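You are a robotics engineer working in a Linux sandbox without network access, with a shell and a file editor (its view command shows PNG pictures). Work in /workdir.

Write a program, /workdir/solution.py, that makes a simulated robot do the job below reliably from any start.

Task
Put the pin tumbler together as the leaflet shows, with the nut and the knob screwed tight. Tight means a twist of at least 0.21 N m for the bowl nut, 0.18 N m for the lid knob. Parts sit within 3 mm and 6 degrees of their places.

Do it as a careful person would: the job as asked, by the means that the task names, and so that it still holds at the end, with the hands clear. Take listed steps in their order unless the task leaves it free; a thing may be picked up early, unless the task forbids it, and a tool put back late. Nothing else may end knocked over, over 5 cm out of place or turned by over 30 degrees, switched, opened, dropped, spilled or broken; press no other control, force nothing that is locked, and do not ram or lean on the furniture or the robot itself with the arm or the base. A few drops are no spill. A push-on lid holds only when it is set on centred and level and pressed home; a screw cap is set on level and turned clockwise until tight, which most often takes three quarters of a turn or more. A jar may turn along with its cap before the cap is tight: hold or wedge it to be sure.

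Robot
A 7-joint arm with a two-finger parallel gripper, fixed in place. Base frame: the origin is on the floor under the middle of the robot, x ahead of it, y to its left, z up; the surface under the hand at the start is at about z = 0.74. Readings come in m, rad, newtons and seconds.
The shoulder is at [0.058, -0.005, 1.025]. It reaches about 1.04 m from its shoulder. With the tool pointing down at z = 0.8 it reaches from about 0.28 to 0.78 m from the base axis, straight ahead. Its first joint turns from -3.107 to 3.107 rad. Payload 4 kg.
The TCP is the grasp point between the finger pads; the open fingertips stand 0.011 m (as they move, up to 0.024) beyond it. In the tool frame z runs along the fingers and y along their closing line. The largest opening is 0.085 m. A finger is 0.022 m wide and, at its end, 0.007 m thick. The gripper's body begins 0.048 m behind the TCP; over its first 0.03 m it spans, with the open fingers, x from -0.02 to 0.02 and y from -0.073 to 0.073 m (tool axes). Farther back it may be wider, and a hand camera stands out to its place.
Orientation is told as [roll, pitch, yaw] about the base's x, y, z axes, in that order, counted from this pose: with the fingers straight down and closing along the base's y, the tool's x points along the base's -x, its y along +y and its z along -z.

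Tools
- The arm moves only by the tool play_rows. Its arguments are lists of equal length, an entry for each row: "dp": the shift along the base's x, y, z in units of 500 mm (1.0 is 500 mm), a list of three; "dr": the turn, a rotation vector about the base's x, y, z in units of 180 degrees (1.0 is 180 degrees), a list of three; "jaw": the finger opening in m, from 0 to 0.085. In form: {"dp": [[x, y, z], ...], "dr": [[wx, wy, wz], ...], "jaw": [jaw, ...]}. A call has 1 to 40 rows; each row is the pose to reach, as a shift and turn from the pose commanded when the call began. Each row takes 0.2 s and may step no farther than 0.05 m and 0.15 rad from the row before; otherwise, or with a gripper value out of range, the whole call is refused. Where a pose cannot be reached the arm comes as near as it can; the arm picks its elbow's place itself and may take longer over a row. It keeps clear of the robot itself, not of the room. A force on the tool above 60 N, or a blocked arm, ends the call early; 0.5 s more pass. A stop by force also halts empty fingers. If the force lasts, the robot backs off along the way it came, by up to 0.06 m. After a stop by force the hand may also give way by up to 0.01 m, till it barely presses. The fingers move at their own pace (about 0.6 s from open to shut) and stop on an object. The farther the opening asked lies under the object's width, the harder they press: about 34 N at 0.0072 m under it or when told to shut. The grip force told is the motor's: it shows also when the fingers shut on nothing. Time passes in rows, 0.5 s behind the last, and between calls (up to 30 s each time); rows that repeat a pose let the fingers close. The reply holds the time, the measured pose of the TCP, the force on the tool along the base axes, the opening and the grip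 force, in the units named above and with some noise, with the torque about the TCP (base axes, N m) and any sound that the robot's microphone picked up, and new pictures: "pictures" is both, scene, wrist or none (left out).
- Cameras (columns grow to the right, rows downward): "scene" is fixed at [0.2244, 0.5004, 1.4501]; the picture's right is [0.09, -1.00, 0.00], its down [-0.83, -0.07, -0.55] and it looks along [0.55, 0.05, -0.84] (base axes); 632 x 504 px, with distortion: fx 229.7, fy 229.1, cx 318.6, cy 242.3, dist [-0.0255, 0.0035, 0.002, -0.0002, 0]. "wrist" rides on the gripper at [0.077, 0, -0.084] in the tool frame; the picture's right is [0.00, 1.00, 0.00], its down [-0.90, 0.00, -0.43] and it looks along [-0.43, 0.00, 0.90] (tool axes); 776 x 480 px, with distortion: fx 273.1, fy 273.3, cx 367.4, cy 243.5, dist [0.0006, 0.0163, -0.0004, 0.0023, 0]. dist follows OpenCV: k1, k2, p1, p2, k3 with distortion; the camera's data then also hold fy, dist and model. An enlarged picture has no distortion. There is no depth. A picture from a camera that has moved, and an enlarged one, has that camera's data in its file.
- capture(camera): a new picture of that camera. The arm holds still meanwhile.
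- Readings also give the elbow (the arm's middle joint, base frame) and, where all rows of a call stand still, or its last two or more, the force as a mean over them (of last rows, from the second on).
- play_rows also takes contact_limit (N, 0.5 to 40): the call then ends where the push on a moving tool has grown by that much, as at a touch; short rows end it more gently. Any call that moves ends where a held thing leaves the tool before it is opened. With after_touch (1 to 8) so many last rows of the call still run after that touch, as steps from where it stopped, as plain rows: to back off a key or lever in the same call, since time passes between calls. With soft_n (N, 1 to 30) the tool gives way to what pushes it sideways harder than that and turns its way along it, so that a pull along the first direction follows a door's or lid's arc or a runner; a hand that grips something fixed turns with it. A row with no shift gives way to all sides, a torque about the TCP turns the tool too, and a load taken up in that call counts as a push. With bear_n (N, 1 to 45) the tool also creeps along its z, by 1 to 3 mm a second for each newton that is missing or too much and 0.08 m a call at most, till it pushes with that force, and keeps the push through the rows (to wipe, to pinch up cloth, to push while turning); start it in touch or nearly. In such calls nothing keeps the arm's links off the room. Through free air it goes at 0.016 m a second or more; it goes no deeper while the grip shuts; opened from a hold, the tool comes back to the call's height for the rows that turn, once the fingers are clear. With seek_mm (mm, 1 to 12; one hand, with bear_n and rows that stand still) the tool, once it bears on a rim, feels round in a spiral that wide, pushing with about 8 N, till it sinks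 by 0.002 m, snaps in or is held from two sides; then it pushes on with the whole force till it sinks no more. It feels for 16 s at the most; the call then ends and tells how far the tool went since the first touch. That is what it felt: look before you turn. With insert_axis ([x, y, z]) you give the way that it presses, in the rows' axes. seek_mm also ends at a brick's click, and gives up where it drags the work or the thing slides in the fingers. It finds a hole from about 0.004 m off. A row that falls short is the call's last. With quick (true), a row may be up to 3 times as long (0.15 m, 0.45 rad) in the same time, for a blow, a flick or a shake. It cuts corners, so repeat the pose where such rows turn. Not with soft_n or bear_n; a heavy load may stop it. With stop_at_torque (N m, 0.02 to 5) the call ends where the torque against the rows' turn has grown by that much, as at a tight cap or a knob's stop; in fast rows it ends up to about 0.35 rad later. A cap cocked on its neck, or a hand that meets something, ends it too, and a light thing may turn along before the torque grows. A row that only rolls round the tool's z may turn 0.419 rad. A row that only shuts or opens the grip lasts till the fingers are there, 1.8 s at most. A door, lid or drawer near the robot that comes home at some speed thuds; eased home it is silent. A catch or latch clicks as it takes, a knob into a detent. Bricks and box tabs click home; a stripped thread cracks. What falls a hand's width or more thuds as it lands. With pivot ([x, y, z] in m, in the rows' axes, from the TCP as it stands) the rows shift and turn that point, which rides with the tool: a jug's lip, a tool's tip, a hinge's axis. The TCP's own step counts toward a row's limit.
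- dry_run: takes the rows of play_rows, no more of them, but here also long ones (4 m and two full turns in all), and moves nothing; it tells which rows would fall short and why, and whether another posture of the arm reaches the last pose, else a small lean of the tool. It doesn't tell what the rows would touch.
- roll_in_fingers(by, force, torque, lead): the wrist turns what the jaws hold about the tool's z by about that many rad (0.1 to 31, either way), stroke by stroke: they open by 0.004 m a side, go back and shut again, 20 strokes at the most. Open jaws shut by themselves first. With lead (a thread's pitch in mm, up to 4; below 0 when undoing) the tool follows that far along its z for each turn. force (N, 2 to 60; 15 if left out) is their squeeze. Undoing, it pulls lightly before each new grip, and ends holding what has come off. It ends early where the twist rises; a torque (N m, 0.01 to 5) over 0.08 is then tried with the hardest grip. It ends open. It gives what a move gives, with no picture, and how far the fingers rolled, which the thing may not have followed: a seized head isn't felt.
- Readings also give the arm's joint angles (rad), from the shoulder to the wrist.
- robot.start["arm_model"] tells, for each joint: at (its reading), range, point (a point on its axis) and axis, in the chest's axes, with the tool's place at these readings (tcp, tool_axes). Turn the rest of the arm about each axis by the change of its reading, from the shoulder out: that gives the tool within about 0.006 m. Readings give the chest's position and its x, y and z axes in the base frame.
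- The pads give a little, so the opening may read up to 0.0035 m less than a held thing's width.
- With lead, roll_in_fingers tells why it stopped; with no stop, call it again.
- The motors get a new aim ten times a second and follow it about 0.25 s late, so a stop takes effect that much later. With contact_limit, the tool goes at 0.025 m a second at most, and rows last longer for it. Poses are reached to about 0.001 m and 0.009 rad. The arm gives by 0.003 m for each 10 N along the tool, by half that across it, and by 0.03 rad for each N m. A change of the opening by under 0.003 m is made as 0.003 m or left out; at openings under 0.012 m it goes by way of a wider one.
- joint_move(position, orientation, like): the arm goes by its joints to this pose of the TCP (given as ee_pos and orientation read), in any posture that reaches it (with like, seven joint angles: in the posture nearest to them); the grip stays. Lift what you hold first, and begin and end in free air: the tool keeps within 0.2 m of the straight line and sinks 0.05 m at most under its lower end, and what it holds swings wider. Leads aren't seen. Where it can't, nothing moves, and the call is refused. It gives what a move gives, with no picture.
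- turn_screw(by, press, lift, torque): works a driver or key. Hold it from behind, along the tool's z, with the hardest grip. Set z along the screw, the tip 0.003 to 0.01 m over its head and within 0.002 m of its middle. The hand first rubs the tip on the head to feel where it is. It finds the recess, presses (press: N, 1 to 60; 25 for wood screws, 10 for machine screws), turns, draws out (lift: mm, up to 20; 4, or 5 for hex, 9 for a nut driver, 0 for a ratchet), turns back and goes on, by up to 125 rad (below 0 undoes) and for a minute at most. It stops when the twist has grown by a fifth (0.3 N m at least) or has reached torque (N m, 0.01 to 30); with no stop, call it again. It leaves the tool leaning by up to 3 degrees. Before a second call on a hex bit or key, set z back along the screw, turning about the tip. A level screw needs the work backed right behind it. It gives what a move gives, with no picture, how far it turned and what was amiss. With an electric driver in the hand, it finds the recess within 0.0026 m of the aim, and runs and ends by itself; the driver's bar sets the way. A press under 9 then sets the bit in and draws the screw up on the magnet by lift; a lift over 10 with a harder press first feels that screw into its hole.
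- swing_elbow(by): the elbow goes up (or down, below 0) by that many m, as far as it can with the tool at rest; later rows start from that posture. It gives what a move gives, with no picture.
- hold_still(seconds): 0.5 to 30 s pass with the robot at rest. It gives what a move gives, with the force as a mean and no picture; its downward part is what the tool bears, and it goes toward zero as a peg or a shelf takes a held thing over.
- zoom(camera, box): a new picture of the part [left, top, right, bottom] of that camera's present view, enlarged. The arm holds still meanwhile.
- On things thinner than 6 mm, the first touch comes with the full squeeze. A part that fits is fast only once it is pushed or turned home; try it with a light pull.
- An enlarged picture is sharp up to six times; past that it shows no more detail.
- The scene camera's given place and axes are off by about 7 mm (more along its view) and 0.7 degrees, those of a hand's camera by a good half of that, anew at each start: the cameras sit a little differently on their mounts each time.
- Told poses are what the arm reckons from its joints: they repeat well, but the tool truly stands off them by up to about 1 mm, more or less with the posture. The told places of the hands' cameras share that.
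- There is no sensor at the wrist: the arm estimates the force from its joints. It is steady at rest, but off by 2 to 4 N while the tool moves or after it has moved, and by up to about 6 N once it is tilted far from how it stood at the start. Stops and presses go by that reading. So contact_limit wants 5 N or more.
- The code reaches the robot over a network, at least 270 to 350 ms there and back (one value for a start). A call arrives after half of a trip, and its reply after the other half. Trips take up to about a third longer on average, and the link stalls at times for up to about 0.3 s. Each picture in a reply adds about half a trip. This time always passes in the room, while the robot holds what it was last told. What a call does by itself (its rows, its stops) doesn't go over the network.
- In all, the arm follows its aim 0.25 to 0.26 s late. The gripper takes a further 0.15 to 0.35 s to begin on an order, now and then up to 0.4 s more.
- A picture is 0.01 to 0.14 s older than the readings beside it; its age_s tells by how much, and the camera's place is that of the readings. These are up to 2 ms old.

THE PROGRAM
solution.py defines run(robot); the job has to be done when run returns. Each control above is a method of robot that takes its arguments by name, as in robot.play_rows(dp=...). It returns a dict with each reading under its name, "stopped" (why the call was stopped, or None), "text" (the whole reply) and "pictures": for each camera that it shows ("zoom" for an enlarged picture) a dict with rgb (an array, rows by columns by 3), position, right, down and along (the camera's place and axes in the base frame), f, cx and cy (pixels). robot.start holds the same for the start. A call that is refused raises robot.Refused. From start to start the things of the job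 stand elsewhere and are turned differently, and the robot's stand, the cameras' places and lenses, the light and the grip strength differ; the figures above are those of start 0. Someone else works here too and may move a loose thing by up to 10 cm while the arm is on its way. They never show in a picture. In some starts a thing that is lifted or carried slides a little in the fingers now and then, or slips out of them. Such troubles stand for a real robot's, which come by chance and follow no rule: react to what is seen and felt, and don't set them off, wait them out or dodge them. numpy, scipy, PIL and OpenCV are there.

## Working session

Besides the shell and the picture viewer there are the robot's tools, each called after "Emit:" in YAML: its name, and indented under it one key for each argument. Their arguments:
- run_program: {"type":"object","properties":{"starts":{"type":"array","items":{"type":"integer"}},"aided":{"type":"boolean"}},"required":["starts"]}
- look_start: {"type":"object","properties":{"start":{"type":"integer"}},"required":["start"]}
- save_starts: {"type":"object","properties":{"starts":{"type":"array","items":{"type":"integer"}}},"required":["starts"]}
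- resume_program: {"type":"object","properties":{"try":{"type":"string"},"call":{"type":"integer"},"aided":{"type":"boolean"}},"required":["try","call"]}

Start 0 reads:
time_s: 0.0
ee_pos: [0.4349, 0.1487, 1.0383]
orientation: [0.0, 0.0, 0.0]
wrist_force: [0.0, 0.0, 0.0]
torque: [0.0, 0.0, 0.0]
opening: 0.0851
grip_force: 0.2
joint angles: [-0.351, 0.421, -1.056, 1.58, 0.372, 1.36, 2.395]
elbow: [0.2131, -0.0651, 1.411]
chest position: [-0.0002, -0.0, 1.0248]
chest axes: [[1.0, 0.0004, 0.0], [-0.0004, 1.0, 0.0], [0.0, 0.0, 1.0]]
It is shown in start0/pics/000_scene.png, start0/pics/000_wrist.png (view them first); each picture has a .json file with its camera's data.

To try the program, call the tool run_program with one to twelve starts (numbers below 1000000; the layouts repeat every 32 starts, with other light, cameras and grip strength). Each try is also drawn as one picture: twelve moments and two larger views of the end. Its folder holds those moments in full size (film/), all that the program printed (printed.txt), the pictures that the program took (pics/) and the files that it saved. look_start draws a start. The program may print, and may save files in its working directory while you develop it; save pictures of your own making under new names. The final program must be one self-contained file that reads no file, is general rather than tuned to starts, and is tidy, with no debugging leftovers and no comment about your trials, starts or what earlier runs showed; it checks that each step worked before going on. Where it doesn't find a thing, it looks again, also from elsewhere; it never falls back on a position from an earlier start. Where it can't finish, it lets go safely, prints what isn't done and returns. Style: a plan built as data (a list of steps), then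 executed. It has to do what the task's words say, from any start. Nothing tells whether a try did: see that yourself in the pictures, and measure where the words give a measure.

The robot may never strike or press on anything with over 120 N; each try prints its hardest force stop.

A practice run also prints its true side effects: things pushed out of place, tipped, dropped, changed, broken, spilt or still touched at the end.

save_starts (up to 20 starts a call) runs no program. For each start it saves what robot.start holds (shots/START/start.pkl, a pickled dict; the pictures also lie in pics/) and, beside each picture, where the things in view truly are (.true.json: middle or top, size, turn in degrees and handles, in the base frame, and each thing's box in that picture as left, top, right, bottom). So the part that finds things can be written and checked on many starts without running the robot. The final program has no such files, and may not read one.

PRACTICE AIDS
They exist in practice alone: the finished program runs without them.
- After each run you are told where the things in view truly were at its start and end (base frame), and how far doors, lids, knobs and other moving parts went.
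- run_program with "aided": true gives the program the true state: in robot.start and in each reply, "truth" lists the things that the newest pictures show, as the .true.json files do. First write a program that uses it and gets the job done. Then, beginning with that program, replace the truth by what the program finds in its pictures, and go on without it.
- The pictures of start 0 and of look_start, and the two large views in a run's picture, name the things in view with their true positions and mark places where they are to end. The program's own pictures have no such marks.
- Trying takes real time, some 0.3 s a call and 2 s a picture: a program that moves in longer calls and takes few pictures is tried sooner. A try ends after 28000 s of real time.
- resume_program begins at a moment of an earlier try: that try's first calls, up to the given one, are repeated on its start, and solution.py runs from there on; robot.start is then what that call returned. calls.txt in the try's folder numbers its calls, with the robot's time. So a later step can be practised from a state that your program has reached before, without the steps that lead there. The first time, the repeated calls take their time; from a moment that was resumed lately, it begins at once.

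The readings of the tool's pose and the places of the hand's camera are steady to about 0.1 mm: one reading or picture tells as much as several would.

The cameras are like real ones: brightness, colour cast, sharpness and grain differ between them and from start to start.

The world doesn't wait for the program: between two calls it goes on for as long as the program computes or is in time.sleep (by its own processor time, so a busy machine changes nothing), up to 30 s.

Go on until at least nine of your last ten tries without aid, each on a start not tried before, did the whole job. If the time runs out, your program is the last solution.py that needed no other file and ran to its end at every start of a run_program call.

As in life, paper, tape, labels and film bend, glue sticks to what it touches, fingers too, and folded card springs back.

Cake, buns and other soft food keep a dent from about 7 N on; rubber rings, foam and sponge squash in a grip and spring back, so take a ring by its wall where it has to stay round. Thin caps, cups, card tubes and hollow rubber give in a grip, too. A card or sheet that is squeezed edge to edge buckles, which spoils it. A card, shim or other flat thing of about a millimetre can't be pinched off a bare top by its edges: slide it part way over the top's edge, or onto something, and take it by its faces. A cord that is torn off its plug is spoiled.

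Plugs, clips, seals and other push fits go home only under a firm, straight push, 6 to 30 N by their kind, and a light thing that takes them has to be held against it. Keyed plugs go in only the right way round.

```bash
cd /workdir; ls -laR . | head -50; nproc; free -g; python3 -c "import cv2, scipy, numpy; print(cv2.__version__, scipy.__version__, numpy.__version__)"; cat start0/pics/*.json
```

```text
.:
total 16
drwxr-xr-x  4 agent agent 4096 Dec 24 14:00 .
drwxr-xr-x 22 root  root  4096 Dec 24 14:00 ..
drwxr-xr-x  2 agent agent 4096 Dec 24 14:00 pics
drwxr-xr-x  3 agent agent 4096 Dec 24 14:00 start0

./pics:
total 8
drwxr-xr-x 2 agent agent 4096 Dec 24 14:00 .
drwxr-xr-x 4 agent agent 4096 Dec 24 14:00 ..

./start0:
total 12
drwxr-xr-x 3 agent agent 4096 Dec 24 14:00 .
drwxr-xr-x 4 agent agent 4096 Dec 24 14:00 ..
drwxr-xr-x 2 agent agent 4096 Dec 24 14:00 pics

./start0/pics:
total 980
drwxr-xr-x 2 agent agent   4096 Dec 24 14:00 .
drwxr-xr-x 3 agent agent   4096 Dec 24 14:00 ..
-rw-r--r-- 1 agent agent    276 Jan  1  1970 000_scene.json
-rw-r--r-- 1 agent agent 448112 Jan  1  1970 000_scene.png
-rw-r--r-- 1 agent agent    274 Jan  1  1970 000_wrist.json
-rw-r--r-- 1 agent agent 535478 Jan  1  1970 000_wrist.png
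2
               total        used        free      shared  buff/cache   available
Mem:               3           0           3           0           0           3
Swap:              0           0           0
4.12.0 1.16.1 2.3.5
{"position": [0.2244, 0.5004, 1.4501], "right": [0.0866, -0.9962, 0.0], "down": [-0.8321, -0.0724, -0.5499], "along": [0.5478, 0.0476, -0.8352], "f": 229.7, "cx": 318.6, "cy": 242.3, "fy": 229.1, "dist": [-0.0255, 0.0035, 0.002, -0.0002, 0], "model": "radial", "age_s": 0.083}{"position": [0.3582, 0.1488, 1.1229], "right": [0.0011, 1.0, -0.0022], "down": [0.9029, -0.0001, 0.4298], "along": [0.4298, -0.0024, -0.9029], "f": 273.1, "cx": 367.4, "cy": 243.5, "fy": 273.3, "dist": [0.0006, 0.0163, -0.0004, 0.0023, 0], "model": "radial", "age_s": 0.05}
```

View /workdir/start0/pics/000_scene.png

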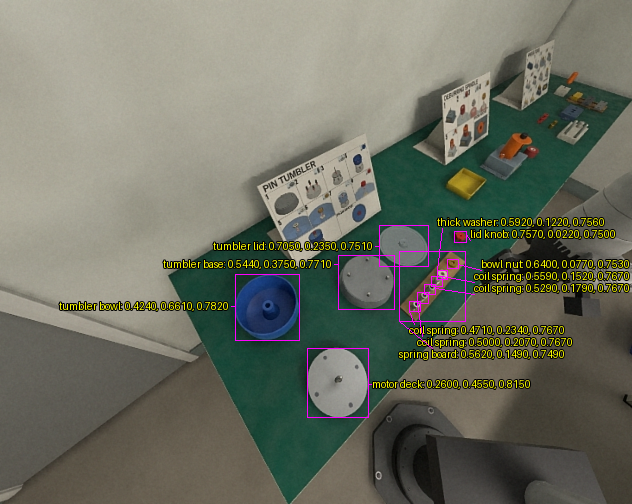

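View /workdir/start0/pics/000_wrist.png

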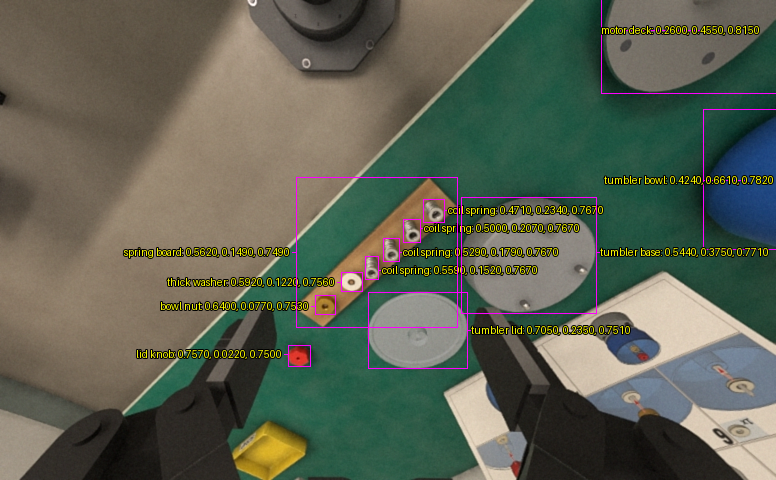

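Emit:
save_starts:
  starts: [0,1,2,3,4,5,6,7,8,9,10,11,12,13,14,15]

```text
shots/0: start.pkl, pics/000_scene.true.json, pics/000_wrist.true.json
shots/1: start.pkl, pics/000_scene.true.json, pics/000_wrist.true.json
shots/2: start.pkl, pics/000_scene.true.json, pics/000_wrist.true.json
shots/3: start.pkl, pics/000_scene.true.json, pics/000_wrist.true.json
shots/4: start.pkl, pics/000_scene.true.json, pics/000_wrist.true.json
shots/5: start.pkl, pics/000_scene.true.json, pics/000_wrist.true.json
shots/6: start.pkl, pics/000_scene.true.json, pics/000_wrist.true.json
shots/7: start.pkl, pics/000_scene.true.json, pics/000_wrist.true.json
shots/8: start.pkl, pics/000_scene.true.json, pics/000_wrist.true.json
shots/9: start.pkl, pics/000_scene.true.json, pics/000_wrist.true.json
shots/10: start.pkl, pics/000_scene.true.json, pics/000_wrist.true.json
shots/11: start.pkl, pics/000_scene.true.json, pics/000_wrist.true.json
shots/12: start.pkl, pics/000_scene.true.json, pics/000_wrist.true.json
shots/13: start.pkl, pics/000_scene.true.json, pics/000_wrist.true.json
shots/14: start.pkl, pics/000_scene.true.json, pics/000_wrist.true.json
shots/15: start.pkl, pics/000_scene.true.json, pics/000_wrist.true.json
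```

```bash
cd /workdir; ls -R shots | head -30; cat shots/0/pics/*.true.json; python3 -c "
import pickle
d=pickle.load(open('shots/0/start.pkl','rb'))
for k,v in d.items():
    if k!='pictures': print(k, v)
for k,v in d['pictures'].items():
    print(k,{a:(b if a!='rgb' else b.shape) for a,b in v.items()})
"
```

```text
shots:
0
1
10
11
12
13
14
15
2
3
4
5
6
7
8
9

shots/0:
pics
start.pkl

shots/0/pics:
000_scene.json
000_scene.png
000_scene.true.json
000_wrist.json
000_wrist.png
000_wrist.true.json

{"time_s": 0.0, "things": [{"name": "coil spring", "centre": [0.471, 0.234, 0.767], "size": [0.019, 0.019, 0.038], "yaw": -43.0, "tilt": 0, "foot_top_z": [0.748, 0.786], "box": [409, 301, 420, 311]}, {"name": "coil spring", "centre": [0.5, 0.207, 0.767], "size": [0.019, 0.019, 0.038], "yaw": -43.0, "tilt": 0, "foot_top_z": [0.748, 0.786], "box": [417, 292, 428, 303]}, {"name": "coil spring", "centre": [0.529, 0.179, 0.767], "size": [0.019, 0.019, 0.038], "yaw": -43.0, "tilt": 0, "foot_top_z": [0.748, 0.786], "box": [424, 284, 435, 294]}, {"name": "coil spring", "centre": [0.559, 0.152, 0.767], "size": [0.019, 0.019, 0.038], "yaw": -43.0, "tilt": 0, "foot_top_z": [0.748, 0.786], "box": [431, 276, 442, 286]}, {"name": "motor deck", "centre": [0.26, 0.455, 0.815], "size": [0.15, 0.15, 0.151], "yaw": -10.0, "tilt": 0, "foot_top_z": [0.74, 0.891], "box": [307, 348, 368, 417]}, {"name": "tumbler bowl", "centre": [0.424, 0.661, 0.782], "size": [0.17, 0.17, 0.084], "yaw": -6.0, "tilt": 0, "foot_top_z": [0.74, 0.824], "box": [235, 274, 299, 340]}, {"name": "thick washer", "centre": [0.592, 0.122, 0.756], "size": [0.032, 0.032, 0.005], "yaw": -43.0, "tilt": 0, "foot_top_z": [0.754, 0.759], "box": [437, 270, 447, 279]}, {"name": "tumbler lid", "centre": [0.705, 0.235, 0.751], "size":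 [0.174, 0.174, 0.022], "yaw": -47.0, "tilt": 0, "foot_top_z": [0.74, 0.762], "box": [379, 225, 428, 266]}, {"name": "bowl nut", "centre": [0.64, 0.077, 0.753], "size": [0.032, 0.032, 0.011], "yaw": -43.0, "tilt": 0, "foot_top_z": [0.748, 0.759], "box": [447, 259, 458, 268]}, {"name": "lid knob", "centre": [0.757, 0.022, 0.75], "size": [0.036, 0.036, 0.02], "yaw": 5.0, "tilt": 0, "foot_top_z": [0.74, 0.76], "box": [454, 231, 466, 242]}, {"name": "spring board", "centre": [0.562, 0.149, 0.749], "size": [0.3, 0.06, 0.019], "yaw": -43.0, "tilt": 0, "foot_top_z": [0.74, 0.759], "box": [399, 251, 465, 321]}, {"name": "tumbler base", "centre": [0.544, 0.375, 0.771], "size": [0.172, 0.172, 0.063], "yaw": -45.0, "tilt": 0, "foot_top_z": [0.74, 0.803], "box": [338, 255, 394, 309]}]}{"time_s": 0.0, "things": [{"name": "coil spring", "centre": [0.471, 0.234, 0.767], "size": [0.019, 0.019, 0.038], "yaw": -43.0, "tilt": 0, "foot_top_z": [0.748, 0.786], "box": [423, 199, 444, 222]}, {"name": "coil spring", "centre": [0.5, 0.207, 0.767], "size": [0.019, 0.019, 0.038], "yaw": -43.0, "tilt": 0, "foot_top_z": [0.748, 0.786], "box": [403, 219, 420, 242]}, {"name": "coil spring", "centre": [0.529, 0.179, 0.767], "size": [0.019, 0.019, 0.038], "yaw": -43.0, "tilt": 0, "foot_top_z": [0.748, 0.786], "box": [383, 238, 399, 261]}, {"name": "coil spring", "centre": [0.559, 0.152, 0.767], "size": [0.019, 0.019, 0.038], "yaw": -43.0, "tilt": 0, "foot_top_z": [0.748, 0.786], "box": [365, 256, 378, 279]}, {"name": "motor deck", "centre": [0.26, 0.455, 0.815], "size": [0.15, 0.15, 0.151], "yaw": -10.0, "tilt": 0, "foot_top_z": [0.74, 0.891], "box": [601, -31, 811, 93]}, {"name": "tumbler bowl", "centre": [0.424, 0.661, 0.782], "size": [0.17, 0.17, 0.084], "yaw": -6.0, "tilt": 0, "foot_top_z": [0.74, 0.824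], "box": [703, 109, 792, 249]}, {"name": "thick washer", "centre": [0.592, 0.122, 0.756], "size": [0.032, 0.032, 0.005], "yaw": -43.0, "tilt": 0, "foot_top_z": [0.754, 0.759], "box": [341, 272, 362, 291]}, {"name": "tumbler lid", "centre": [0.705, 0.235, 0.751], "size": [0.174, 0.174, 0.022], "yaw": -47.0, "tilt": 0, "foot_top_z": [0.74, 0.762], "box": [368, 292, 467, 368]}, {"name": "bowl nut", "centre": [0.64, 0.077, 0.753], "size": [0.032, 0.032, 0.011], "yaw": -43.0, "tilt": 0, "foot_top_z": [0.748, 0.759], "box": [315, 295, 335, 314]}, {"name": "lid knob", "centre": [0.757, 0.022, 0.75], "size": [0.036, 0.036, 0.02], "yaw": 5.0, "tilt": 0, "foot_top_z": [0.74, 0.76], "box": [288, 345, 310, 366]}, {"name": "spring board", "centre": [0.562, 0.149, 0.749], "size": [0.3, 0.06, 0.019], "yaw": -43.0, "tilt": 0, "foot_top_z": [0.74, 0.759], "box": [296, 177, 457, 327]}, {"name": "tumbler base", "centre": [0.544, 0.375, 0.771], "size": [0.172, 0.172, 0.063], "yaw": -45.0, "tilt": 0, "foot_top_z": [0.74, 0.803], "box": [461, 197, 596, 313]}]}stopped None
text time_s: 0.0
ee_pos: [0.4349, 0.1487, 1.0383]
orientation: [0.0, 0.0, 0.0]
wrist_force: [0.0, 0.0, 0.0]
torque: [0.0, 0.0, 0.0]
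opening: 0.0851
grip_force: 0.2
joint angles: [-0.351, 0.421, -1.056, 1.58, 0.372, 1.36, 2.395]
elbow: [0.2131, -0.0651, 1.411]
chest position: [-0.0002, -0.0, 1.0248]
chest axes: [[1.0, 0.0004, 0.0], [-0.0004, 1.0, 0.0], [0.0, 0.0, 1.0]]
time_s 0.0
ee_pos [0.4349, 0.1487, 1.0383]
orientation [0.0, 0.0, 0.0]
wrist_force [0.0, 0.0, 0.0]
torque [0.0, 0.0, 0.0]
opening 0.0851
grip_force 0.2
joint angles [-0.351, 0.421, -1.056, 1.58, 0.372, 1.36, 2.395]
elbow [0.2131, -0.0651, 1.411]
chest position [-0.0002, -0.0, 1.0248]
chest axes [[1.0, 0.0004, 0.0], [-0.0004, 1.0, 0.0], [0.0, 0.0, 1.0]]
arm_model {'at': [-0.35029, 0.4201, -1.0554, 1.58005, 0.37158, 1.35996, 2.39407], 'range': [[-3.05433, 3.05433], [-2.19911, 2.19911], [-3.05433, 3.05433], [0.03491, 2.53073], [-3.05433, 3.05433], [-2.04204, 2.04204], [-3.05433, 3.05433]], 'point': [[0.06, 0.0, -0.1284], [0.0582, -0.0051, 0.0], [0.1366, -0.0405, 0.1921], [0.2135, -0.0652, 0.3864], [0.3594, 0.0779, 0.345], [0.4353, 0.1484, 0.3229], [0.4351, 0.1485, 0.1554]], 'axis': [[0.0, 0.0, 1.0], [0.3431, 0.9393, 0.0], [-0.3831, 0.1399, -0.9131], [-0.5771, 0.7355, 0.3549], [-0.7176, -0.6642, 0.2095], [-0.6793, 0.7339, -0.0002], [0.0, 0.0002, 1.0]], 'slides': [False, False, False, False, False, False, False], 'tcp': [0.4352, 0.1484, 0.0134], 'tool_axes': [[-1.0, 0.0008, 0.0], [0.0008, 1.0, -0.0002], [0.0, -0.0002, -1.0]]}
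scene {'position': array([0.2244, 0.5004, 1.4501]), 'right': array([ 0.0866, -0.9962,  0.    ]), 'down': array([-0.8321, -0.0724, -0.5499]), 'along': array([ 0.5478,  0.0476, -0.8352]), 'f': 229.7, 'cx': 318.6, 'cy': 242.3, 'fy': 229.1, 'dist': array([-0.0255,  0.0035,  0.002 , -0.0002,  0.    ]), 'model': 'radial', 'age_s': 0.083, 'rgb': (504, 632, 3)}
wrist {'position': array([0.3582, 0.1488, 1.1229]), 'right': array([ 0.0011,  1.    , -0.0022]), 'down': array([ 9.029e-01, -1.000e-04,  4.298e-01]), 'along': array([ 0.4298, -0.0024, -0.9029]), 'f': 273.1, 'cx': 367.4, 'cy': 243.5, 'fy': 273.3, 'dist': array([ 0.0006,  0.0163, -0.0004,  0.0023,  0.    ]), 'model': 'radial', 'age_s': 0.05, 'rgb': (480, 776, 3)}
```

```bash
cd /workdir; python3 -c "
import json,pickle
for s in range(16):
    d=pickle.load(open(f'shots/{s}/start.pkl','rb'))
    t=json.load(open(f'shots/{s}/pics/000_scene.true.json'))['things']
    print(s,d['ee_pos'],d['orientation'],d['joint angles'],d['chest position'],d['pictures']['scene']['position'],d['pictures']['scene']['along'],d['pictures']['scene']['f'],d['pictures']['scene']['rgb'].shape,d['pictures']['wrist']['f'],d['pictures']['wrist']['rgb'].shape)
    for x in t: print('    ',x['name'],x['centre'],x['size'],x['yaw'],x['tilt'],x['foot_top_z'])
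" | head -130
python3 -c "
from PIL import Image
ims=[Image.open(f'/workdir/shots/{s}/pics/000_scene.png') for s in range(1,13)]
print([i.size for i in ims])
W,H=632,504
for k in range(2):
    m=Image.new('RGB',(W*3,H*2))
    for i in range(6): m.paste(ims[k*6+i],((i%3)*W,(i//3)*H))
    m.save(f'/workdir/pics/m{k}.png')
"
```

```text
0 [0.4349, 0.1487, 1.0383] [0.0, 0.0, 0.0] [-0.351, 0.421, -1.056, 1.58, 0.372, 1.36, 2.395] [-0.0002, -0.0, 1.0248] [0.2244 0.5004 1.4501] [ 0.5478  0.0476 -0.8352] 229.7 (504, 632, 3) 273.1 (480, 776, 3)
     coil spring [0.471, 0.234, 0.767] [0.019, 0.019, 0.038] -43.0 0 [0.748, 0.786]
     coil spring [0.5, 0.207, 0.767] [0.019, 0.019, 0.038] -43.0 0 [0.748, 0.786]
     coil spring [0.529, 0.179, 0.767] [0.019, 0.019, 0.038] -43.0 0 [0.748, 0.786]
     coil spring [0.559, 0.152, 0.767] [0.019, 0.019, 0.038] -43.0 0 [0.748, 0.786]
     motor deck [0.26, 0.455, 0.815] [0.15, 0.15, 0.151] -10.0 0 [0.74, 0.891]
     tumbler bowl [0.424, 0.661, 0.782] [0.17, 0.17, 0.084] -6.0 0 [0.74, 0.824]
     thick washer [0.592, 0.122, 0.756] [0.032, 0.032, 0.005] -43.0 0 [0.754, 0.759]
     tumbler lid [0.705, 0.235, 0.751] [0.174, 0.174, 0.022] -47.0 0 [0.74, 0.762]
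     bowl nut [0.64, 0.077, 0.753] [0.032, 0.032, 0.011] -43.0 0 [0.748, 0.759]
     lid knob [0.757, 0.022, 0.75] [0.036, 0.036, 0.02] 5.0 0 [0.74, 0.76]
     spring board [0.562, 0.149, 0.749] [0.3, 0.06, 0.019] -43.0 0 [0.74, 0.759]
     tumbler base [0.544, 0.375, 0.771] [0.172, 0.172, 0.063] -45.0 0 [0.74, 0.803]
1 [0.4574, -0.0494, 1.097] [0.0, -0.002, 0.0] [2.112, -0.75, 1.354, 1.485, 0.75, 1.78, 2.499] [-0.0001, -0.0002, 1.0248] [0.0546 0.4987 1.4493] [ 0.5707 -0.1636 -0.8047] 309.4 (504, 632, 3) 273.1 (480, 776, 3)
     coil spring [0.458, 0.219, 0.767] [0.019, 0.019, 0.038] -49.0 0 [0.748, 0.786]
     coil spring [0.484, 0.188, 0.767] [0.019, 0.019, 0.038] -49.0 0 [0.748, 0.786]
     coil spring [0.511, 0.158, 0.767] [0.019, 0.019, 0.038] -49.0 0 [0.748, 0.786]
     coil spring [0.537, 0.128, 0.767] [0.019, 0.019, 0.038] -49.0 0 [0.748, 0.786]
     motor deck [0.238, 0.517, 0.815] [0.15, 0.15, 0.151] -24.0 0 [0.74, 0.891]
     tumbler bowl [0.316, 0.743, 0.782] [0.17, 0.17, 0.084] -131.0 0 [0.74, 0.824]
     thick washer [0.566, 0.094, 0.756] [0.032, 0.032, 0.005] -49.0 0 [0.754, 0.759]
     tumbler lid [0.689, 0.359, 0.751] [0.174, 0.174, 0.022] -62.0 0 [0.74, 0.762]
     bowl nut [0.609, 0.045, 0.753] [0.032, 0.032, 0.011] -49.0 0 [0.748, 0.759]
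     lid knob [0.593, 0.183, 0.75] [0.036, 0.036, 0.02] -115.0 0 [0.74, 0.76]
     spring board [0.54, 0.124, 0.749] [0.3, 0.06, 0.019] -49.0 0 [0.74, 0.759]
2 [0.5115, 0.0119, 1.0415] [0.0, 0.0, 0.003] [-0.639, 0.599, -1.168, 1.414, 0.548, 1.482, 2.635] [0.0003, 0.0002, 1.025] [0.0533 0.6465 1.4504] [ 0.3969 -0.4213 -0.8154] 293.0 (504, 632, 3) 273.1 (480, 776, 3)
     coil spring [0.41, 0.18, 0.767] [0.019, 0.019, 0.038] -42.0 0 [0.748, 0.786]
     coil spring [0.44, 0.153, 0.767] [0.019, 0.019, 0.038] -42.0 0 [0.748, 0.786]
     coil spring [0.47, 0.127, 0.767] [0.019, 0.019, 0.038] -42.0 0 [0.748, 0.786]
     coil spring [0.5, 0.1, 0.767] [0.019, 0.019, 0.038] -42.0 0 [0.748, 0.786]
     motor deck [0.203, 0.481, 0.815] [0.15, 0.15, 0.151] -155.0 0 [0.74, 0.891]
     tumbler bowl [0.303, 0.705, 0.782] [0.17, 0.17, 0.084] 124.0 0 [0.74, 0.824]
     thick washer [0.534, 0.07, 0.756] [0.032, 0.032, 0.005] -42.0 0 [0.754, 0.759]
     tumbler lid [0.687, 0.217, 0.751] [0.174, 0.174, 0.022] -175.0 0 [0.74, 0.762]
     bowl nut [0.582, 0.027, 0.753] [0.032, 0.032, 0.011] -42.0 0 [0.748, 0.759]
     lid knob [0.827, 0.065, 0.75] [0.036, 0.036, 0.02] -79.0 0 [0.74, 0.76]
     spring board [0.504, 0.097, 0.749] [0.3, 0.06, 0.019] -42.0 0 [0.74, 0.759]
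3 [0.1182, 0.4442, 1.0354] [0.0, 0.0, 0.002] [1.429, 0.347, -0.01, 1.468, 0.003, 1.328, 1.702] [0.0002, 0.0, 1.0248] [0.2207 0.6477 1.4492] [ 0.0793 -0.2917 -0.9532] 318.2 (504, 632, 3) 273.1 (480, 776, 3)
     coil spring [0.402, 0.229, 0.767] [0.019, 0.019, 0.038] -44.0 0 [0.748, 0.786]
     coil spring [0.431, 0.201, 0.767] [0.019, 0.019, 0.038] -44.0 0 [0.748, 0.786]
     coil spring [0.459, 0.174, 0.767] [0.019, 0.019, 0.038] -44.0 0 [0.748, 0.786]
     coil spring [0.488, 0.146, 0.767] [0.019, 0.019, 0.038] -44.0 0 [0.748, 0.786]
     motor deck [0.155, 0.52, 0.815] [0.15, 0.15, 0.151] 36.0 0 [0.74, 0.891]
     tumbler bowl [0.347, 0.784, 0.782] [0.17, 0.17, 0.084] -40.0 0 [0.74, 0.824]
     thick washer [0.52, 0.114, 0.756] [0.032, 0.032, 0.005] -44.0 0 [0.754, 0.759]
     tumbler lid [0.642, 0.248, 0.751] [0.174, 0.174, 0.022] 16.0 0 [0.74, 0.762]
     bowl nut [0.567, 0.069, 0.753] [0.032, 0.032, 0.011] -44.0 0 [0.748, 0.759]
     lid knob [0.769, 0.094, 0.75] [0.036, 0.036, 0.02] -85.0 0 [0.74, 0.76]
     tumbler base [0.438, 0.41, 0.771] [0.172, 0.172, 0.063] -45.0 0 [0.74, 0.803]
4 [0.5144, -0.0435, 1.0565] [0.0, 0.0, 0.0] [0.284, 0.38, 0.574, 1.4, -0.204, 1.421, -2.854] [-0.0001, 0.0001, 1.0248] [0.0551 0.5    1.4506] [ 0.6227 -0.0086 -0.7824] 298.3 (504, 632, 3) 273.1 (480, 776, 3)
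     coil spring [0.516, 0.124, 0.767] [0.019, 0.019, 0.038] -38.0 0 [0.748, 0.786]
     coil spring [0.548, 0.099, 0.767] [0.019, 0.019, 0.038] -38.0 0 [0.748, 0.786]
     coil spring [0.58, 0.075, 0.767] [0.019, 0.019, 0.038] -38.0 0 [0.748, 0.786]
     coil spring [0.611, 0.05, 0.767] [0.019, 0.019, 0.038] -38.0 0 [0.748, 0.786]
     motor deck [0.312, 0.406, 0.815] [0.15, 0.15, 0.151] -132.0 0 [0.74, 0.891]
     tumbler bowl [0.374, 0.675, 0.782] [0.17, 0.17, 0.084] 2.0 0 [0.74, 0.824]
     thick washer [0.647, 0.023, 0.756] [0.032, 0.032, 0.005] -38.0 0 [0.754, 0.759]
     tumbler lid [0.717, 0.179, 0.751] [0.174, 0.174, 0.022] -53.0 0 [0.74, 0.762]
     bowl nut [0.698, -0.017, 0.753] [0.032, 0.032, 0.011] -38.0 0 [0.748, 0.759]
     lid knob [0.849, 0.084, 0.75] [0.036, 0.036, 0.02] -178.0 0 [0.74, 0.76]
     spring board [0.615, 0.047, 0.749] [0.3, 0.06, 0.019] -38.0 0 [0.74, 0.759]
5 [0.5184, 0.1637, 1.0031] [0.0, 0.0, 0.0] [-0.07, 0.55, -0.689, 1.386, 0.347, 1.328, 2.513] [-0.0, 0.0002, 1.0246] [ 0.4033 -0.4928  1.4546] [ 0.3967  0.8716 -0.2882] 285.4 (504, 632, 3) 273.1 (480, 776, 3)
     coil spring [0.452, 0.276, 0.767] [0.019, 0.019, 0.038] -53.0 0 [0.748, 0.786]
     coil spring [0.476, 0.244, 0.767] [0.019, 0.019, 0.038] -53.0 0 [0.748, 0.786]
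     coil spring [0.5, 0.213, 0.767] [0.019, 0.019, 0.038] -53.0 0 [0.748, 0.786]
     coil spring [0.525, 0.181, 0.767] [0.019, 0.019, 0.038] -53.0 0 [0.748, 0.786]
     motor deck [0.259, 0.48, 0.815] [0.15, 0.15, 0.151] 170.0 0 [0.74, 0.891]
     tumbler bowl [0.398, 0.766, 0.782] [0.17, 0.17, 0.084] -4.0 0 [0.74, 0.824]
     thick washer [0.552, 0.145, 0.756] [0.032, 0.032, 0.005] -53.0 0 [0.754, 0.759]
     tumbler lid [0.697, 0.274, 0.751] [0.174, 0.174, 0.022] -125.0 0 [0.74, 0.762]
     bowl nut [0.591, 0.093, 0.753] [0.032, 0.032, 0.011] -53.0 0 [0.748, 0.759]
     lid knob [0.718, 0.09, 0.75] [0.036, 0.036, 0.02] 72.0 0 [0.74, 0.76]
     spring board [0.528, 0.177, 0.749] [0.3, 0.06, 0.019] -53.0 0 [0.74, 0.759]
     tumbler base [0.509, 0.41, 0.771] [0.172, 0.172, 0.063] -45.0 0 [0.74, 0.803]
6 [0.3096, 0.34, 1.0823] [0.002, 0.0, 0.0] [0.88, 0.265, -0.073, 1.429, 0.019, 1.445, 2.189] [-0.0, -0.0001, 1.0249] [ 0.399  -0.494   1.4515] [-0.1168  0.7271 -0.6765] 332.2 (504, 632, 3) 273.1 (480, 776, 3)
     coil spring [0.527, 0.202, 0.767] [0.019, 0.019, 0.038] -46.0 0 [0.748, 0.786]
     coil spring [0.555, 0.174, 0.767] [0.019, 0.019, 0.038] -46.0 0 [0.748, 0.786]
     coil spring [0.583, 0.145, 0.767] [0.019, 0.019, 0.038] -46.0 0 [0.748, 0.786]
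     coil spring [0.611, 0.117, 0.767] [0.019, 0.019, 0.038] -46.0 0 [0.748, 0.786]
     motor deck [0.26, 0.462, 0.815] [0.15, 0.15, 0.151] -115.0 0 [0.74, 0.891]
     tumbler bowl [0.388, 0.626, 0.782] [0.17, 0.17, 0.084] -42.0 0 [0.74, 0.824]
     thick washer [0.643, 0.084, 0.756] [0.032, 0.032, 0.005] -46.0 0 [0.754, 0.759]
     tumbler lid [0.734, 0.32, 0.751] [0.174, 0.174, 0.022] 138.0 0 [0.74, 0.762]
     bowl nut [0.688, 0.038, 0.753] [0.032, 0.032, 0.011] -46.0 0 [0.748, 0.759]
     lid knob [0.876, 0.18, 0.75] [0.036, 0.036, 0.02] 107.0 0 [0.74, 0.76]
     tumbler base [0.544, 0.446, 0.771] [0.172, 0.172, 0.063] -45.0 0 [0.74, 0.803]
7 [0.3052, 0.344, 1.0164] [0.0, 0.0, 0.0] [0.944, 0.3, -0.005, 1.597, 0.002, 1.244, 2.19] [-0.0, 0.0001, 1.0248] [ 0.2245 -0.4936  1.2947] [ 0.5501  0.786  -0.2821] 333.5 (504, 632, 3) 273.1 (480, 776, 3)
     coil spring [0.545, 0.131, 0.767] [0.019, 0.019, 0.038] -51.0 0 [0.748, 0.786]
     coil spring [0.57, 0.1, 0.767] [0.019, 0.019, 0.038] -51.0 0 [0.748, 0.786]
     coil spring [0.595, 0.069, 0.767] [0.019, 0.019, 0.038] -51.0 0 [0.748, 0.786]
     coil spring [0.621, 0.038, 0.767] [0.019, 0.019, 0.038] -51.0 0 [0.748, 0.786]
     motor deck [0.315, 0.401, 0.815] [0.15, 0.15, 0.151] -135.0 0 [0.74, 0.891]
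     tumbler bowl [0.443, 0.555, 0.782] [0.17, 0.17, 0.084] -45.0 0 [0.74, 0.824]
     thick washer [0.649, 0.003, 0.756] [0.032, 0.032, 0.005] -51.0 0 [0.754, 0.759]
     tumbler lid [0.789, 0.188, 0.751] [0.174, 0.174, 0.022] -162.0 0 [0.74, 0.762]
     bowl nut [0.69, -0.047, 0.753] [0.032, 0.032, 0.011] -51.0 0 [0.748, 0.759]
     lid knob [0.917, 0.056, 0.75] [0.036, 0.036, 0.02] 162.0 0 [0.74, 0.76]
     tumbler base [0.58, 0.339, 0.771] [0.172, 0.172, 0.063] -45.0 0 [0.74, 0.803]
8 [0.4371, -0.1424, 1.0694] [0.0, 0.0, 0.0] [-0.045, 0.229, 0.41, 1.536, -0.091, 1.396, -2.679] [0.0001, -0.0001, 1.0247] [0.225  0.6479 1.4508] [ 0.6029 -0.2511 -0.7573] 256.6 (504, 632, 3) 273.1 (480, 776, 3)
     coil spring [0.496, 0.258, 0.767] [0.019, 0.019, 0.038] -41.0 0 [0.748, 0.786]
     coil spring [0.525, 0.231, 0.767] [0.019, 0.019, 0.038] -41.0 0 [0.748, 0.786]
     coil spring [0.555, 0.205, 0.767] [0.019, 0.019, 0.038] -41.0 0 [0.748, 0.786]
     coil spring [0.585, 0.178, 0.767] [0.019, 0.019, 0.038] -41.0 0 [0.748, 0.786]
     motor deck [0.283, 0.46, 0.815] [0.15, 0.15, 0.151] -134.0 0 [0.74, 0.891]
     tumbler bowl [0.436, 0.635, 0.782] [0.17, 0.17, 0.084] 39.0 0 [0.74, 0.824]
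     thick washer [0.619, 0.149, 0.756] [0.032, 0.032, 0.005] -41.0 0 [0.754, 0.759]
     tumbler lid [0.777, 0.292, 0.751] [0.174, 0.174, 0.022] -57.0 0 [0.74, 0.762]
     bowl nut [0.668, 0.105, 0.753] [0.032, 0.032, 0.011] -41.0 0 [0.748, 0.759]
     lid knob [0.871, 0.102, 0.75] [0.036, 0.036, 0.02] -152.0 0 [0.74, 0.76]
9 [0.4561, 0.2959, 1.046] [0.002, -0.002, 0.0] [0.532, 0.459, -0.175, 1.269, 0.079, 1.417, 2.44] [-0.0001, 0.0, 1.0249] [ 0.2224 -0.4927  1.4542] [ 0.2977  0.8932 -0.337 ] 326.8 (504, 632, 3) 273.1 (480, 776, 3)
     coil spring [0.533, 0.175, 0.767] [0.019, 0.019, 0.038] -43.0 0 [0.748, 0.786]
     coil spring [0.562, 0.148, 0.767] [0.019, 0.019, 0.038] -43.0 0 [0.748, 0.786]
     coil spring [0.591, 0.121, 0.767] [0.019, 0.019, 0.038] -43.0 0 [0.748, 0.786]
     coil spring [0.62, 0.093, 0.767] [0.019, 0.019, 0.038] -43.0 0 [0.748, 0.786]
     motor deck [0.334, 0.429, 0.815] [0.15, 0.15, 0.151] 131.0 0 [0.74, 0.891]
     tumbler bowl [0.39, 0.67, 0.782] [0.17, 0.17, 0.084] -119.0 0 [0.74, 0.824]
     thick washer [0.653, 0.063, 0.756] [0.032, 0.032, 0.005] -43.0 0 [0.754, 0.759]
     tumbler lid [0.824, 0.282, 0.751] [0.174, 0.174, 0.022] -101.0 0 [0.74, 0.762]
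     bowl nut [0.7, 0.018, 0.753] [0.032, 0.032, 0.011] -43.0 0 [0.748, 0.759]
     lid knob [0.803, 0.016, 0.75] [0.036, 0.036, 0.02] -159.0 0 [0.74, 0.76]
     tumbler base [0.58, 0.41, 0.771] [0.172, 0.172, 0.063] -45.0 0 [0.74, 0.803]
     spring board [0.624, 0.09, 0.749] [0.3, 0.06, 0.019] -43.0 0 [0.74, 0.759]
10 [0.4449, -0.0351, 1.0488] [0.0, -0.001, 0.0] [2.086, -0.759, 1.388, 1.658, 0.745, 1.632, 2.435] [0.0001, 0.0, 1.0247] [0.2217 0.4978 1.2893] [ 0.2111 -0.271  -0.9391] 229.7 (504, 632, 3) 273.1 (480, 776, 3)
     coil spring [0.476, 0.166, 0.767] [0.019, 0.019, 0.038] -43.0 0 [0.748, 0.786]
     coil spring [0.505, 0.139, 0.767] [0.019, 0.019, 0.038] -43.0 0 [0.748, 0.786]
     coil spring [0.535, 0.112, 0.767] [0.019, 0.019, 0.038] -43.0 0 [0.748, 0.786]
     coil spring [0.564, 0.085, 0.767] [0.019, 0.019, 0.038] -43.0 0 [0.748, 0.786]
     motor deck [0.219, 0.401, 0.815] [0.15, 0.15, 0.151] -11.0 0 [0.74, 0.891]
     tumbler bowl [0.327, 0.59, 0.782] [0.17, 0.17, 0.084] -47.0 0 [0.74, 0.824]
     thick washer [0.597, 0.054, 0.756] [0.032, 0.032, 0.005] -43.0 0 [0.754, 0.759]
[(632, 504), (632, 504), (632, 504), (632, 504), (632, 504), (632, 504), (632, 504), (632, 504), (632, 504), (632, 504), (632, 504), (632, 504)]Exception ignored on flushing sys.stdout:
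BrokenPipeError: [Errno 32] Broken pipe
```

View /workdir/pics/m0.png

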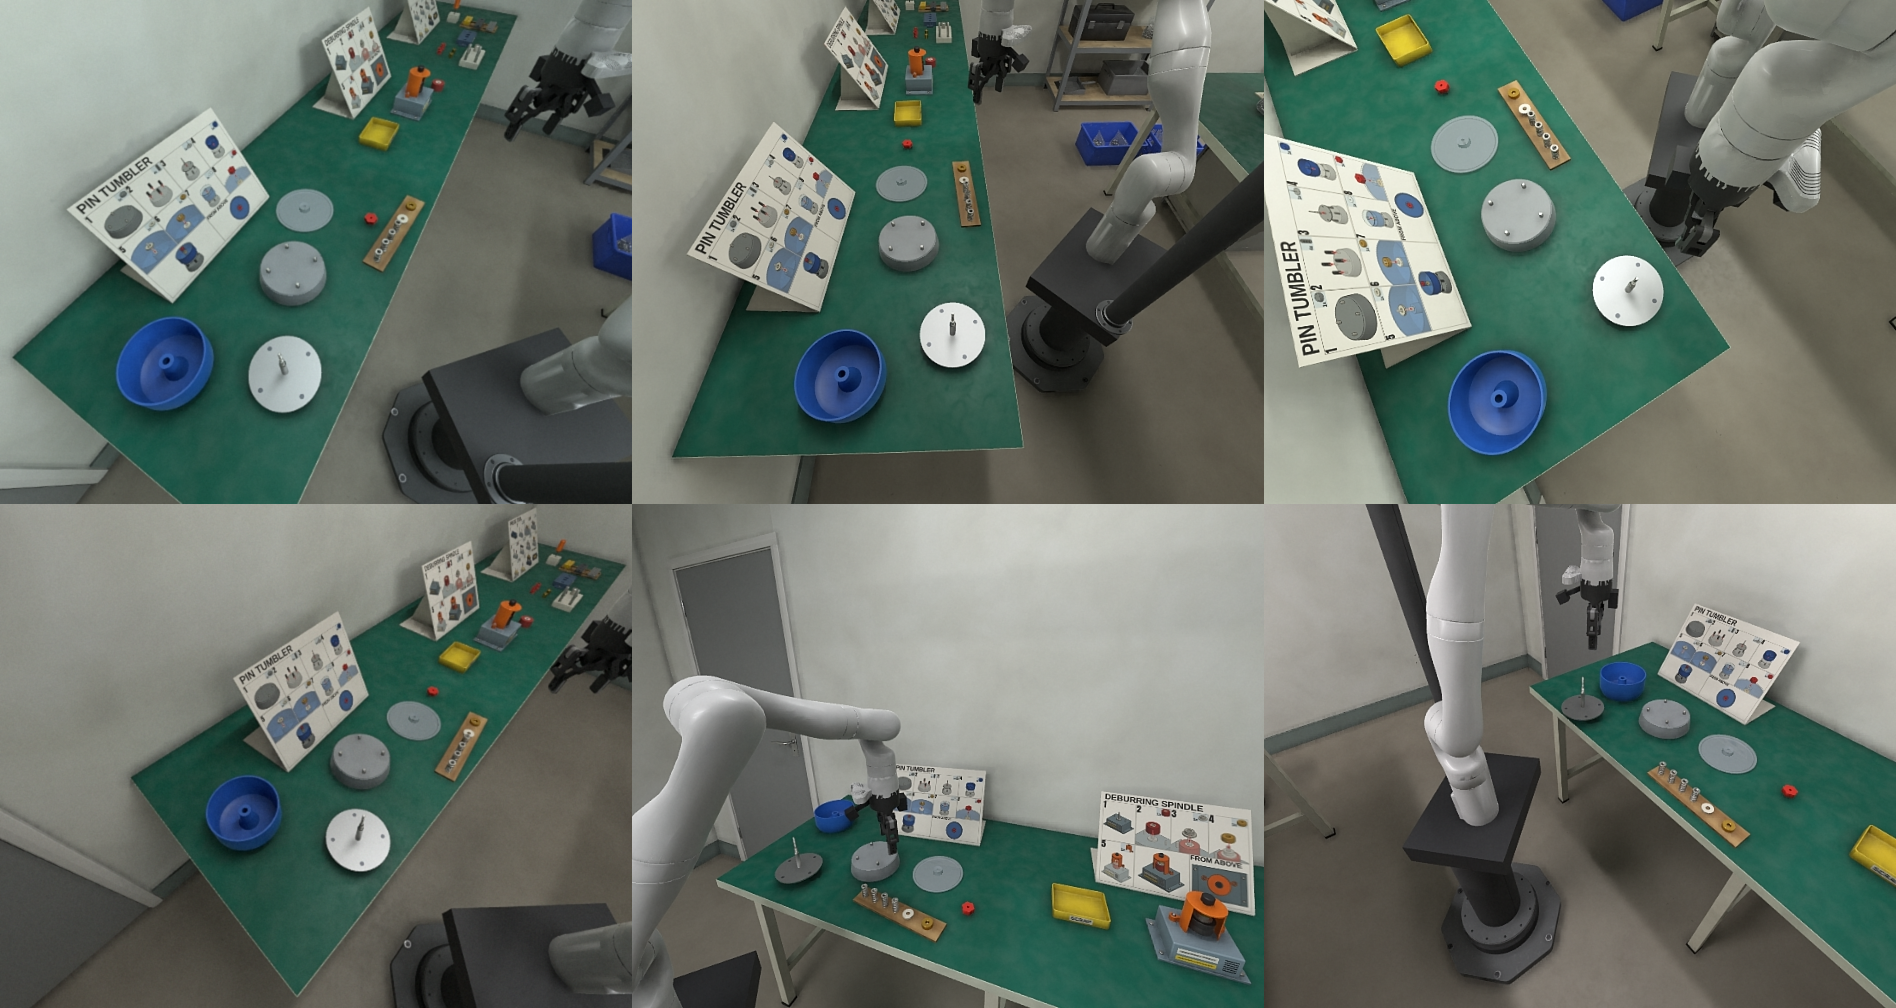

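```bash
cd /workdir; cat > solution.py <<'EOF'
import numpy as np
from PIL import Image
def run(robot):
    r=robot.zoom(camera='scene',box=[60,100,280,310])
    print(r['text'])
    print({k:v for k,v in r['pictures']['zoom'].items() if k!='rgb'}, r['pictures']['zoom']['rgb'].shape)
    for b in ([70,150,170,250],[140,105,240,205],[100,200,200,300],[170,150,270,250],[230,320,340,425],[110,310,220,415],[250,180,350,310],[350,190,440,280]):
        robot.zoom(camera='scene',box=b)
    print(robot.start.get('truth'))
EOF
```

```text
(no output)
```

Emit:
run_program:
  starts: [1]
  aided: true

```text
start 1: the program ran to its end; ended at 5 s after 9 calls; force stops 0; side effects: none; picture: runs/002_start1/film.png
truly, at the start (base frame, m): coil spring middle [0.458, 0.219, 0.767], turned -49.0 degrees; coil spring middle [0.484, 0.188, 0.767], turned -49.0 degrees; coil spring middle [0.511, 0.158, 0.767], turned -49.0 degrees; coil spring middle [0.537, 0.128, 0.767], turned -49.0 degrees; motor deck middle [0.238, 0.517, 0.815], turned -24.0 degrees; tumbler bowl middle [0.316, 0.743, 0.782], turned -131.0 degrees; thick washer middle [0.566, 0.094, 0.756], turned -49.0 degrees; tumbler lid middle [0.689, 0.359, 0.751], turned -62.0 degrees; bowl nut middle [0.609, 0.045, 0.753], turned -49.0 degrees; lid knob middle [0.593, 0.183, 0.75], turned -115.0 degrees; spring board middle [0.54, 0.124, 0.749], turned -49.0 degrees
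truly, at the end (base frame, m): coil spring middle [0.458, 0.219, 0.767], turned -49.0 degrees; coil spring middle [0.484, 0.188, 0.767], turned -49.0 degrees; coil spring middle [0.511, 0.158, 0.767], turned -49.0 degrees; coil spring middle [0.537, 0.128, 0.767], turned -49.0 degrees; motor deck middle [0.238, 0.517, 0.815], turned -24.0 degrees; tumbler bowl middle [0.316, 0.743, 0.782], turned -131.0 degrees; thick washer middle [0.566, 0.094, 0.756], turned -49.0 degrees; tumbler lid middle [0.689, 0.359, 0.751], turned -62.0 degrees; bowl nut middle [0.609, 0.045, 0.753], turned -49.0 degrees; lid knob middle [0.593, 0.183, 0.75], turned -115.0 degrees; spring board middle [0.54, 0.124, 0.749], turned -49.0 degrees
2.34 times; it has an f, cx and cy of its own
{'position': array([0.0546, 0.4987, 1.4493]), 'right': array([-0.2756, -0.9613,  0.    ]), 'down': array([-0.7735,  0.2217, -0.5937]), 'along': array([ 0.5707, -0.1636, -0.8047]), 'f': 725.3, 'cx': 671.3, 'cy': 343.5, 'age_s': 0.041} (504, 632, 3)
[{'name': 'coil spring', 'centre': [0.458, 0.219, 0.767], 'size': [0.019, 0.019, 0.038], 'yaw': -49.0, 'tilt': 0, 'foot_top_z': [0.748, 0.786]}, {'name': 'coil spring', 'centre': [0.484, 0.188, 0.767], 'size': [0.019, 0.019, 0.038], 'yaw': -49.0, 'tilt': 0, 'foot_top_z': [0.748, 0.786]}, {'name': 'coil spring', 'centre': [0.511, 0.158, 0.767], 'size': [0.019, 0.019, 0.038], 'yaw': -49.0, 'tilt': 0, 'foot_top_z': [0.748, 0.786]}, {'name': 'coil spring', 'centre': [0.537, 0.128, 0.767], 'size': [0.019, 0.019, 0.038], 'yaw': -49.0, 'tilt': 0, 'foot_top_z': [0.748, 0.786]}, {'name': 'motor deck', 'centre': [0.238, 0.517, 0.815], 'size': [0.15, 0.15, 0.151], 'yaw': -24.0, 'tilt': 0, 'foot_top_z': [0.74, 0.891]}, {'name': 'tumbler bowl', 'centre': [0.316, 0.743, 0.782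], 'size': [0.17, 0.17, 0.084], 'yaw': -131.0, 'tilt': 0, 'foot_top_z': [0.74, 0.824]}, {'name': 'thick washer', 'centre': [0.566, 0.094, 0.756], 'size': [0.032, 0.032, 0.005], 'yaw': -49.0, 'tilt': 0, 'foot_top_z': [0.754, 0.759]}, {'name': 'tumbler lid', 'centre': [0.689, 0.359, 0.751], 'size': [0.174, 0.174, 0.022], 'yaw': -62.0, 'tilt': 0, 'foot_top_z': [0.74, 0.762]}, {'name': 'bowl nut', 'centre': [0.609, 0.045, 0.753], 'size': [0.032, 0.032, 0.011], 'yaw': -49.0, 'tilt': 0, 'foot_top_z': [0.748, 0.759]}, {'name': 'lid knob', 'centre': [0.593, 0.183, 0.75], 'size': [0.036, 0.036, 0.02], 'yaw': -115.0, 'tilt': 0, 'foot_top_z': [0.74, 0.76]}, {'name': 'spring board', 'centre': [0.54, 0.124, 0.749], 'size': [0.3, 0.06, 0.019], 'yaw': -49.0, 'tilt': 0, 'foot_top_z': [0.74, 0.759]}]
```

```bash
cd /workdir; ls -R runs/002_start1; cat runs/002_start1/calls.txt; python3 -c "
from PIL import Image
import glob
f=sorted(glob.glob('runs/002_start1/pics/*zoom*.png'))
print(f)
W,H=632,504
m=Image.new('RGB',(W*2,H*2))
for i in range(4): m.paste(Image.open(f[1+i]),((i%2)*W,(i//2)*H))
m.save('pics/a.png')
m=Image.new('RGB',(W*2,H*2))
for i in range(4): m.paste(Image.open(f[5+i]),((i%2)*W,(i//2)*H))
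m.save('pics/b.png')
"
```

```text
runs/002_start1:
calls.txt
film
film.png
pics
printed.txt
solution.py

runs/002_start1/film:
00_0s.png
01_0s.png
02_0s.png
03_0s.png
04_0s.png
05_0s.png
06_5s.png
07_5s.png
08_5s.png
09_5s.png
10_5s.png
11_5s.png

runs/002_start1/pics:
000_scene.json
000_scene.png
000_wrist.json
000_wrist.png
001_zoom.json
001_zoom.png
002_zoom.json
002_zoom.png
003_zoom.json
003_zoom.png
004_zoom.json
004_zoom.png
005_zoom.json
005_zoom.png
006_zoom.json
006_zoom.png
007_zoom.json
007_zoom.png
008_zoom.json
008_zoom.png
009_zoom.json
009_zoom.png
1 0.2 s zoom
2 0.7 s zoom
3 1.2 s zoom
4 1.7 s zoom
5 2.2 s zoom
6 2.7 s zoom
7 3.2 s zoom
8 3.7 s zoom
9 4.2 s zoom
['runs/002_start1/pics/001_zoom.png', 'runs/002_start1/pics/002_zoom.png', 'runs/002_start1/pics/003_zoom.png', 'runs/002_start1/pics/004_zoom.png', 'runs/002_start1/pics/005_zoom.png', 'runs/002_start1/pics/006_zoom.png', 'runs/002_start1/pics/007_zoom.png', 'runs/002_start1/pics/008_zoom.png', 'runs/002_start1/pics/009_zoom.png']
```

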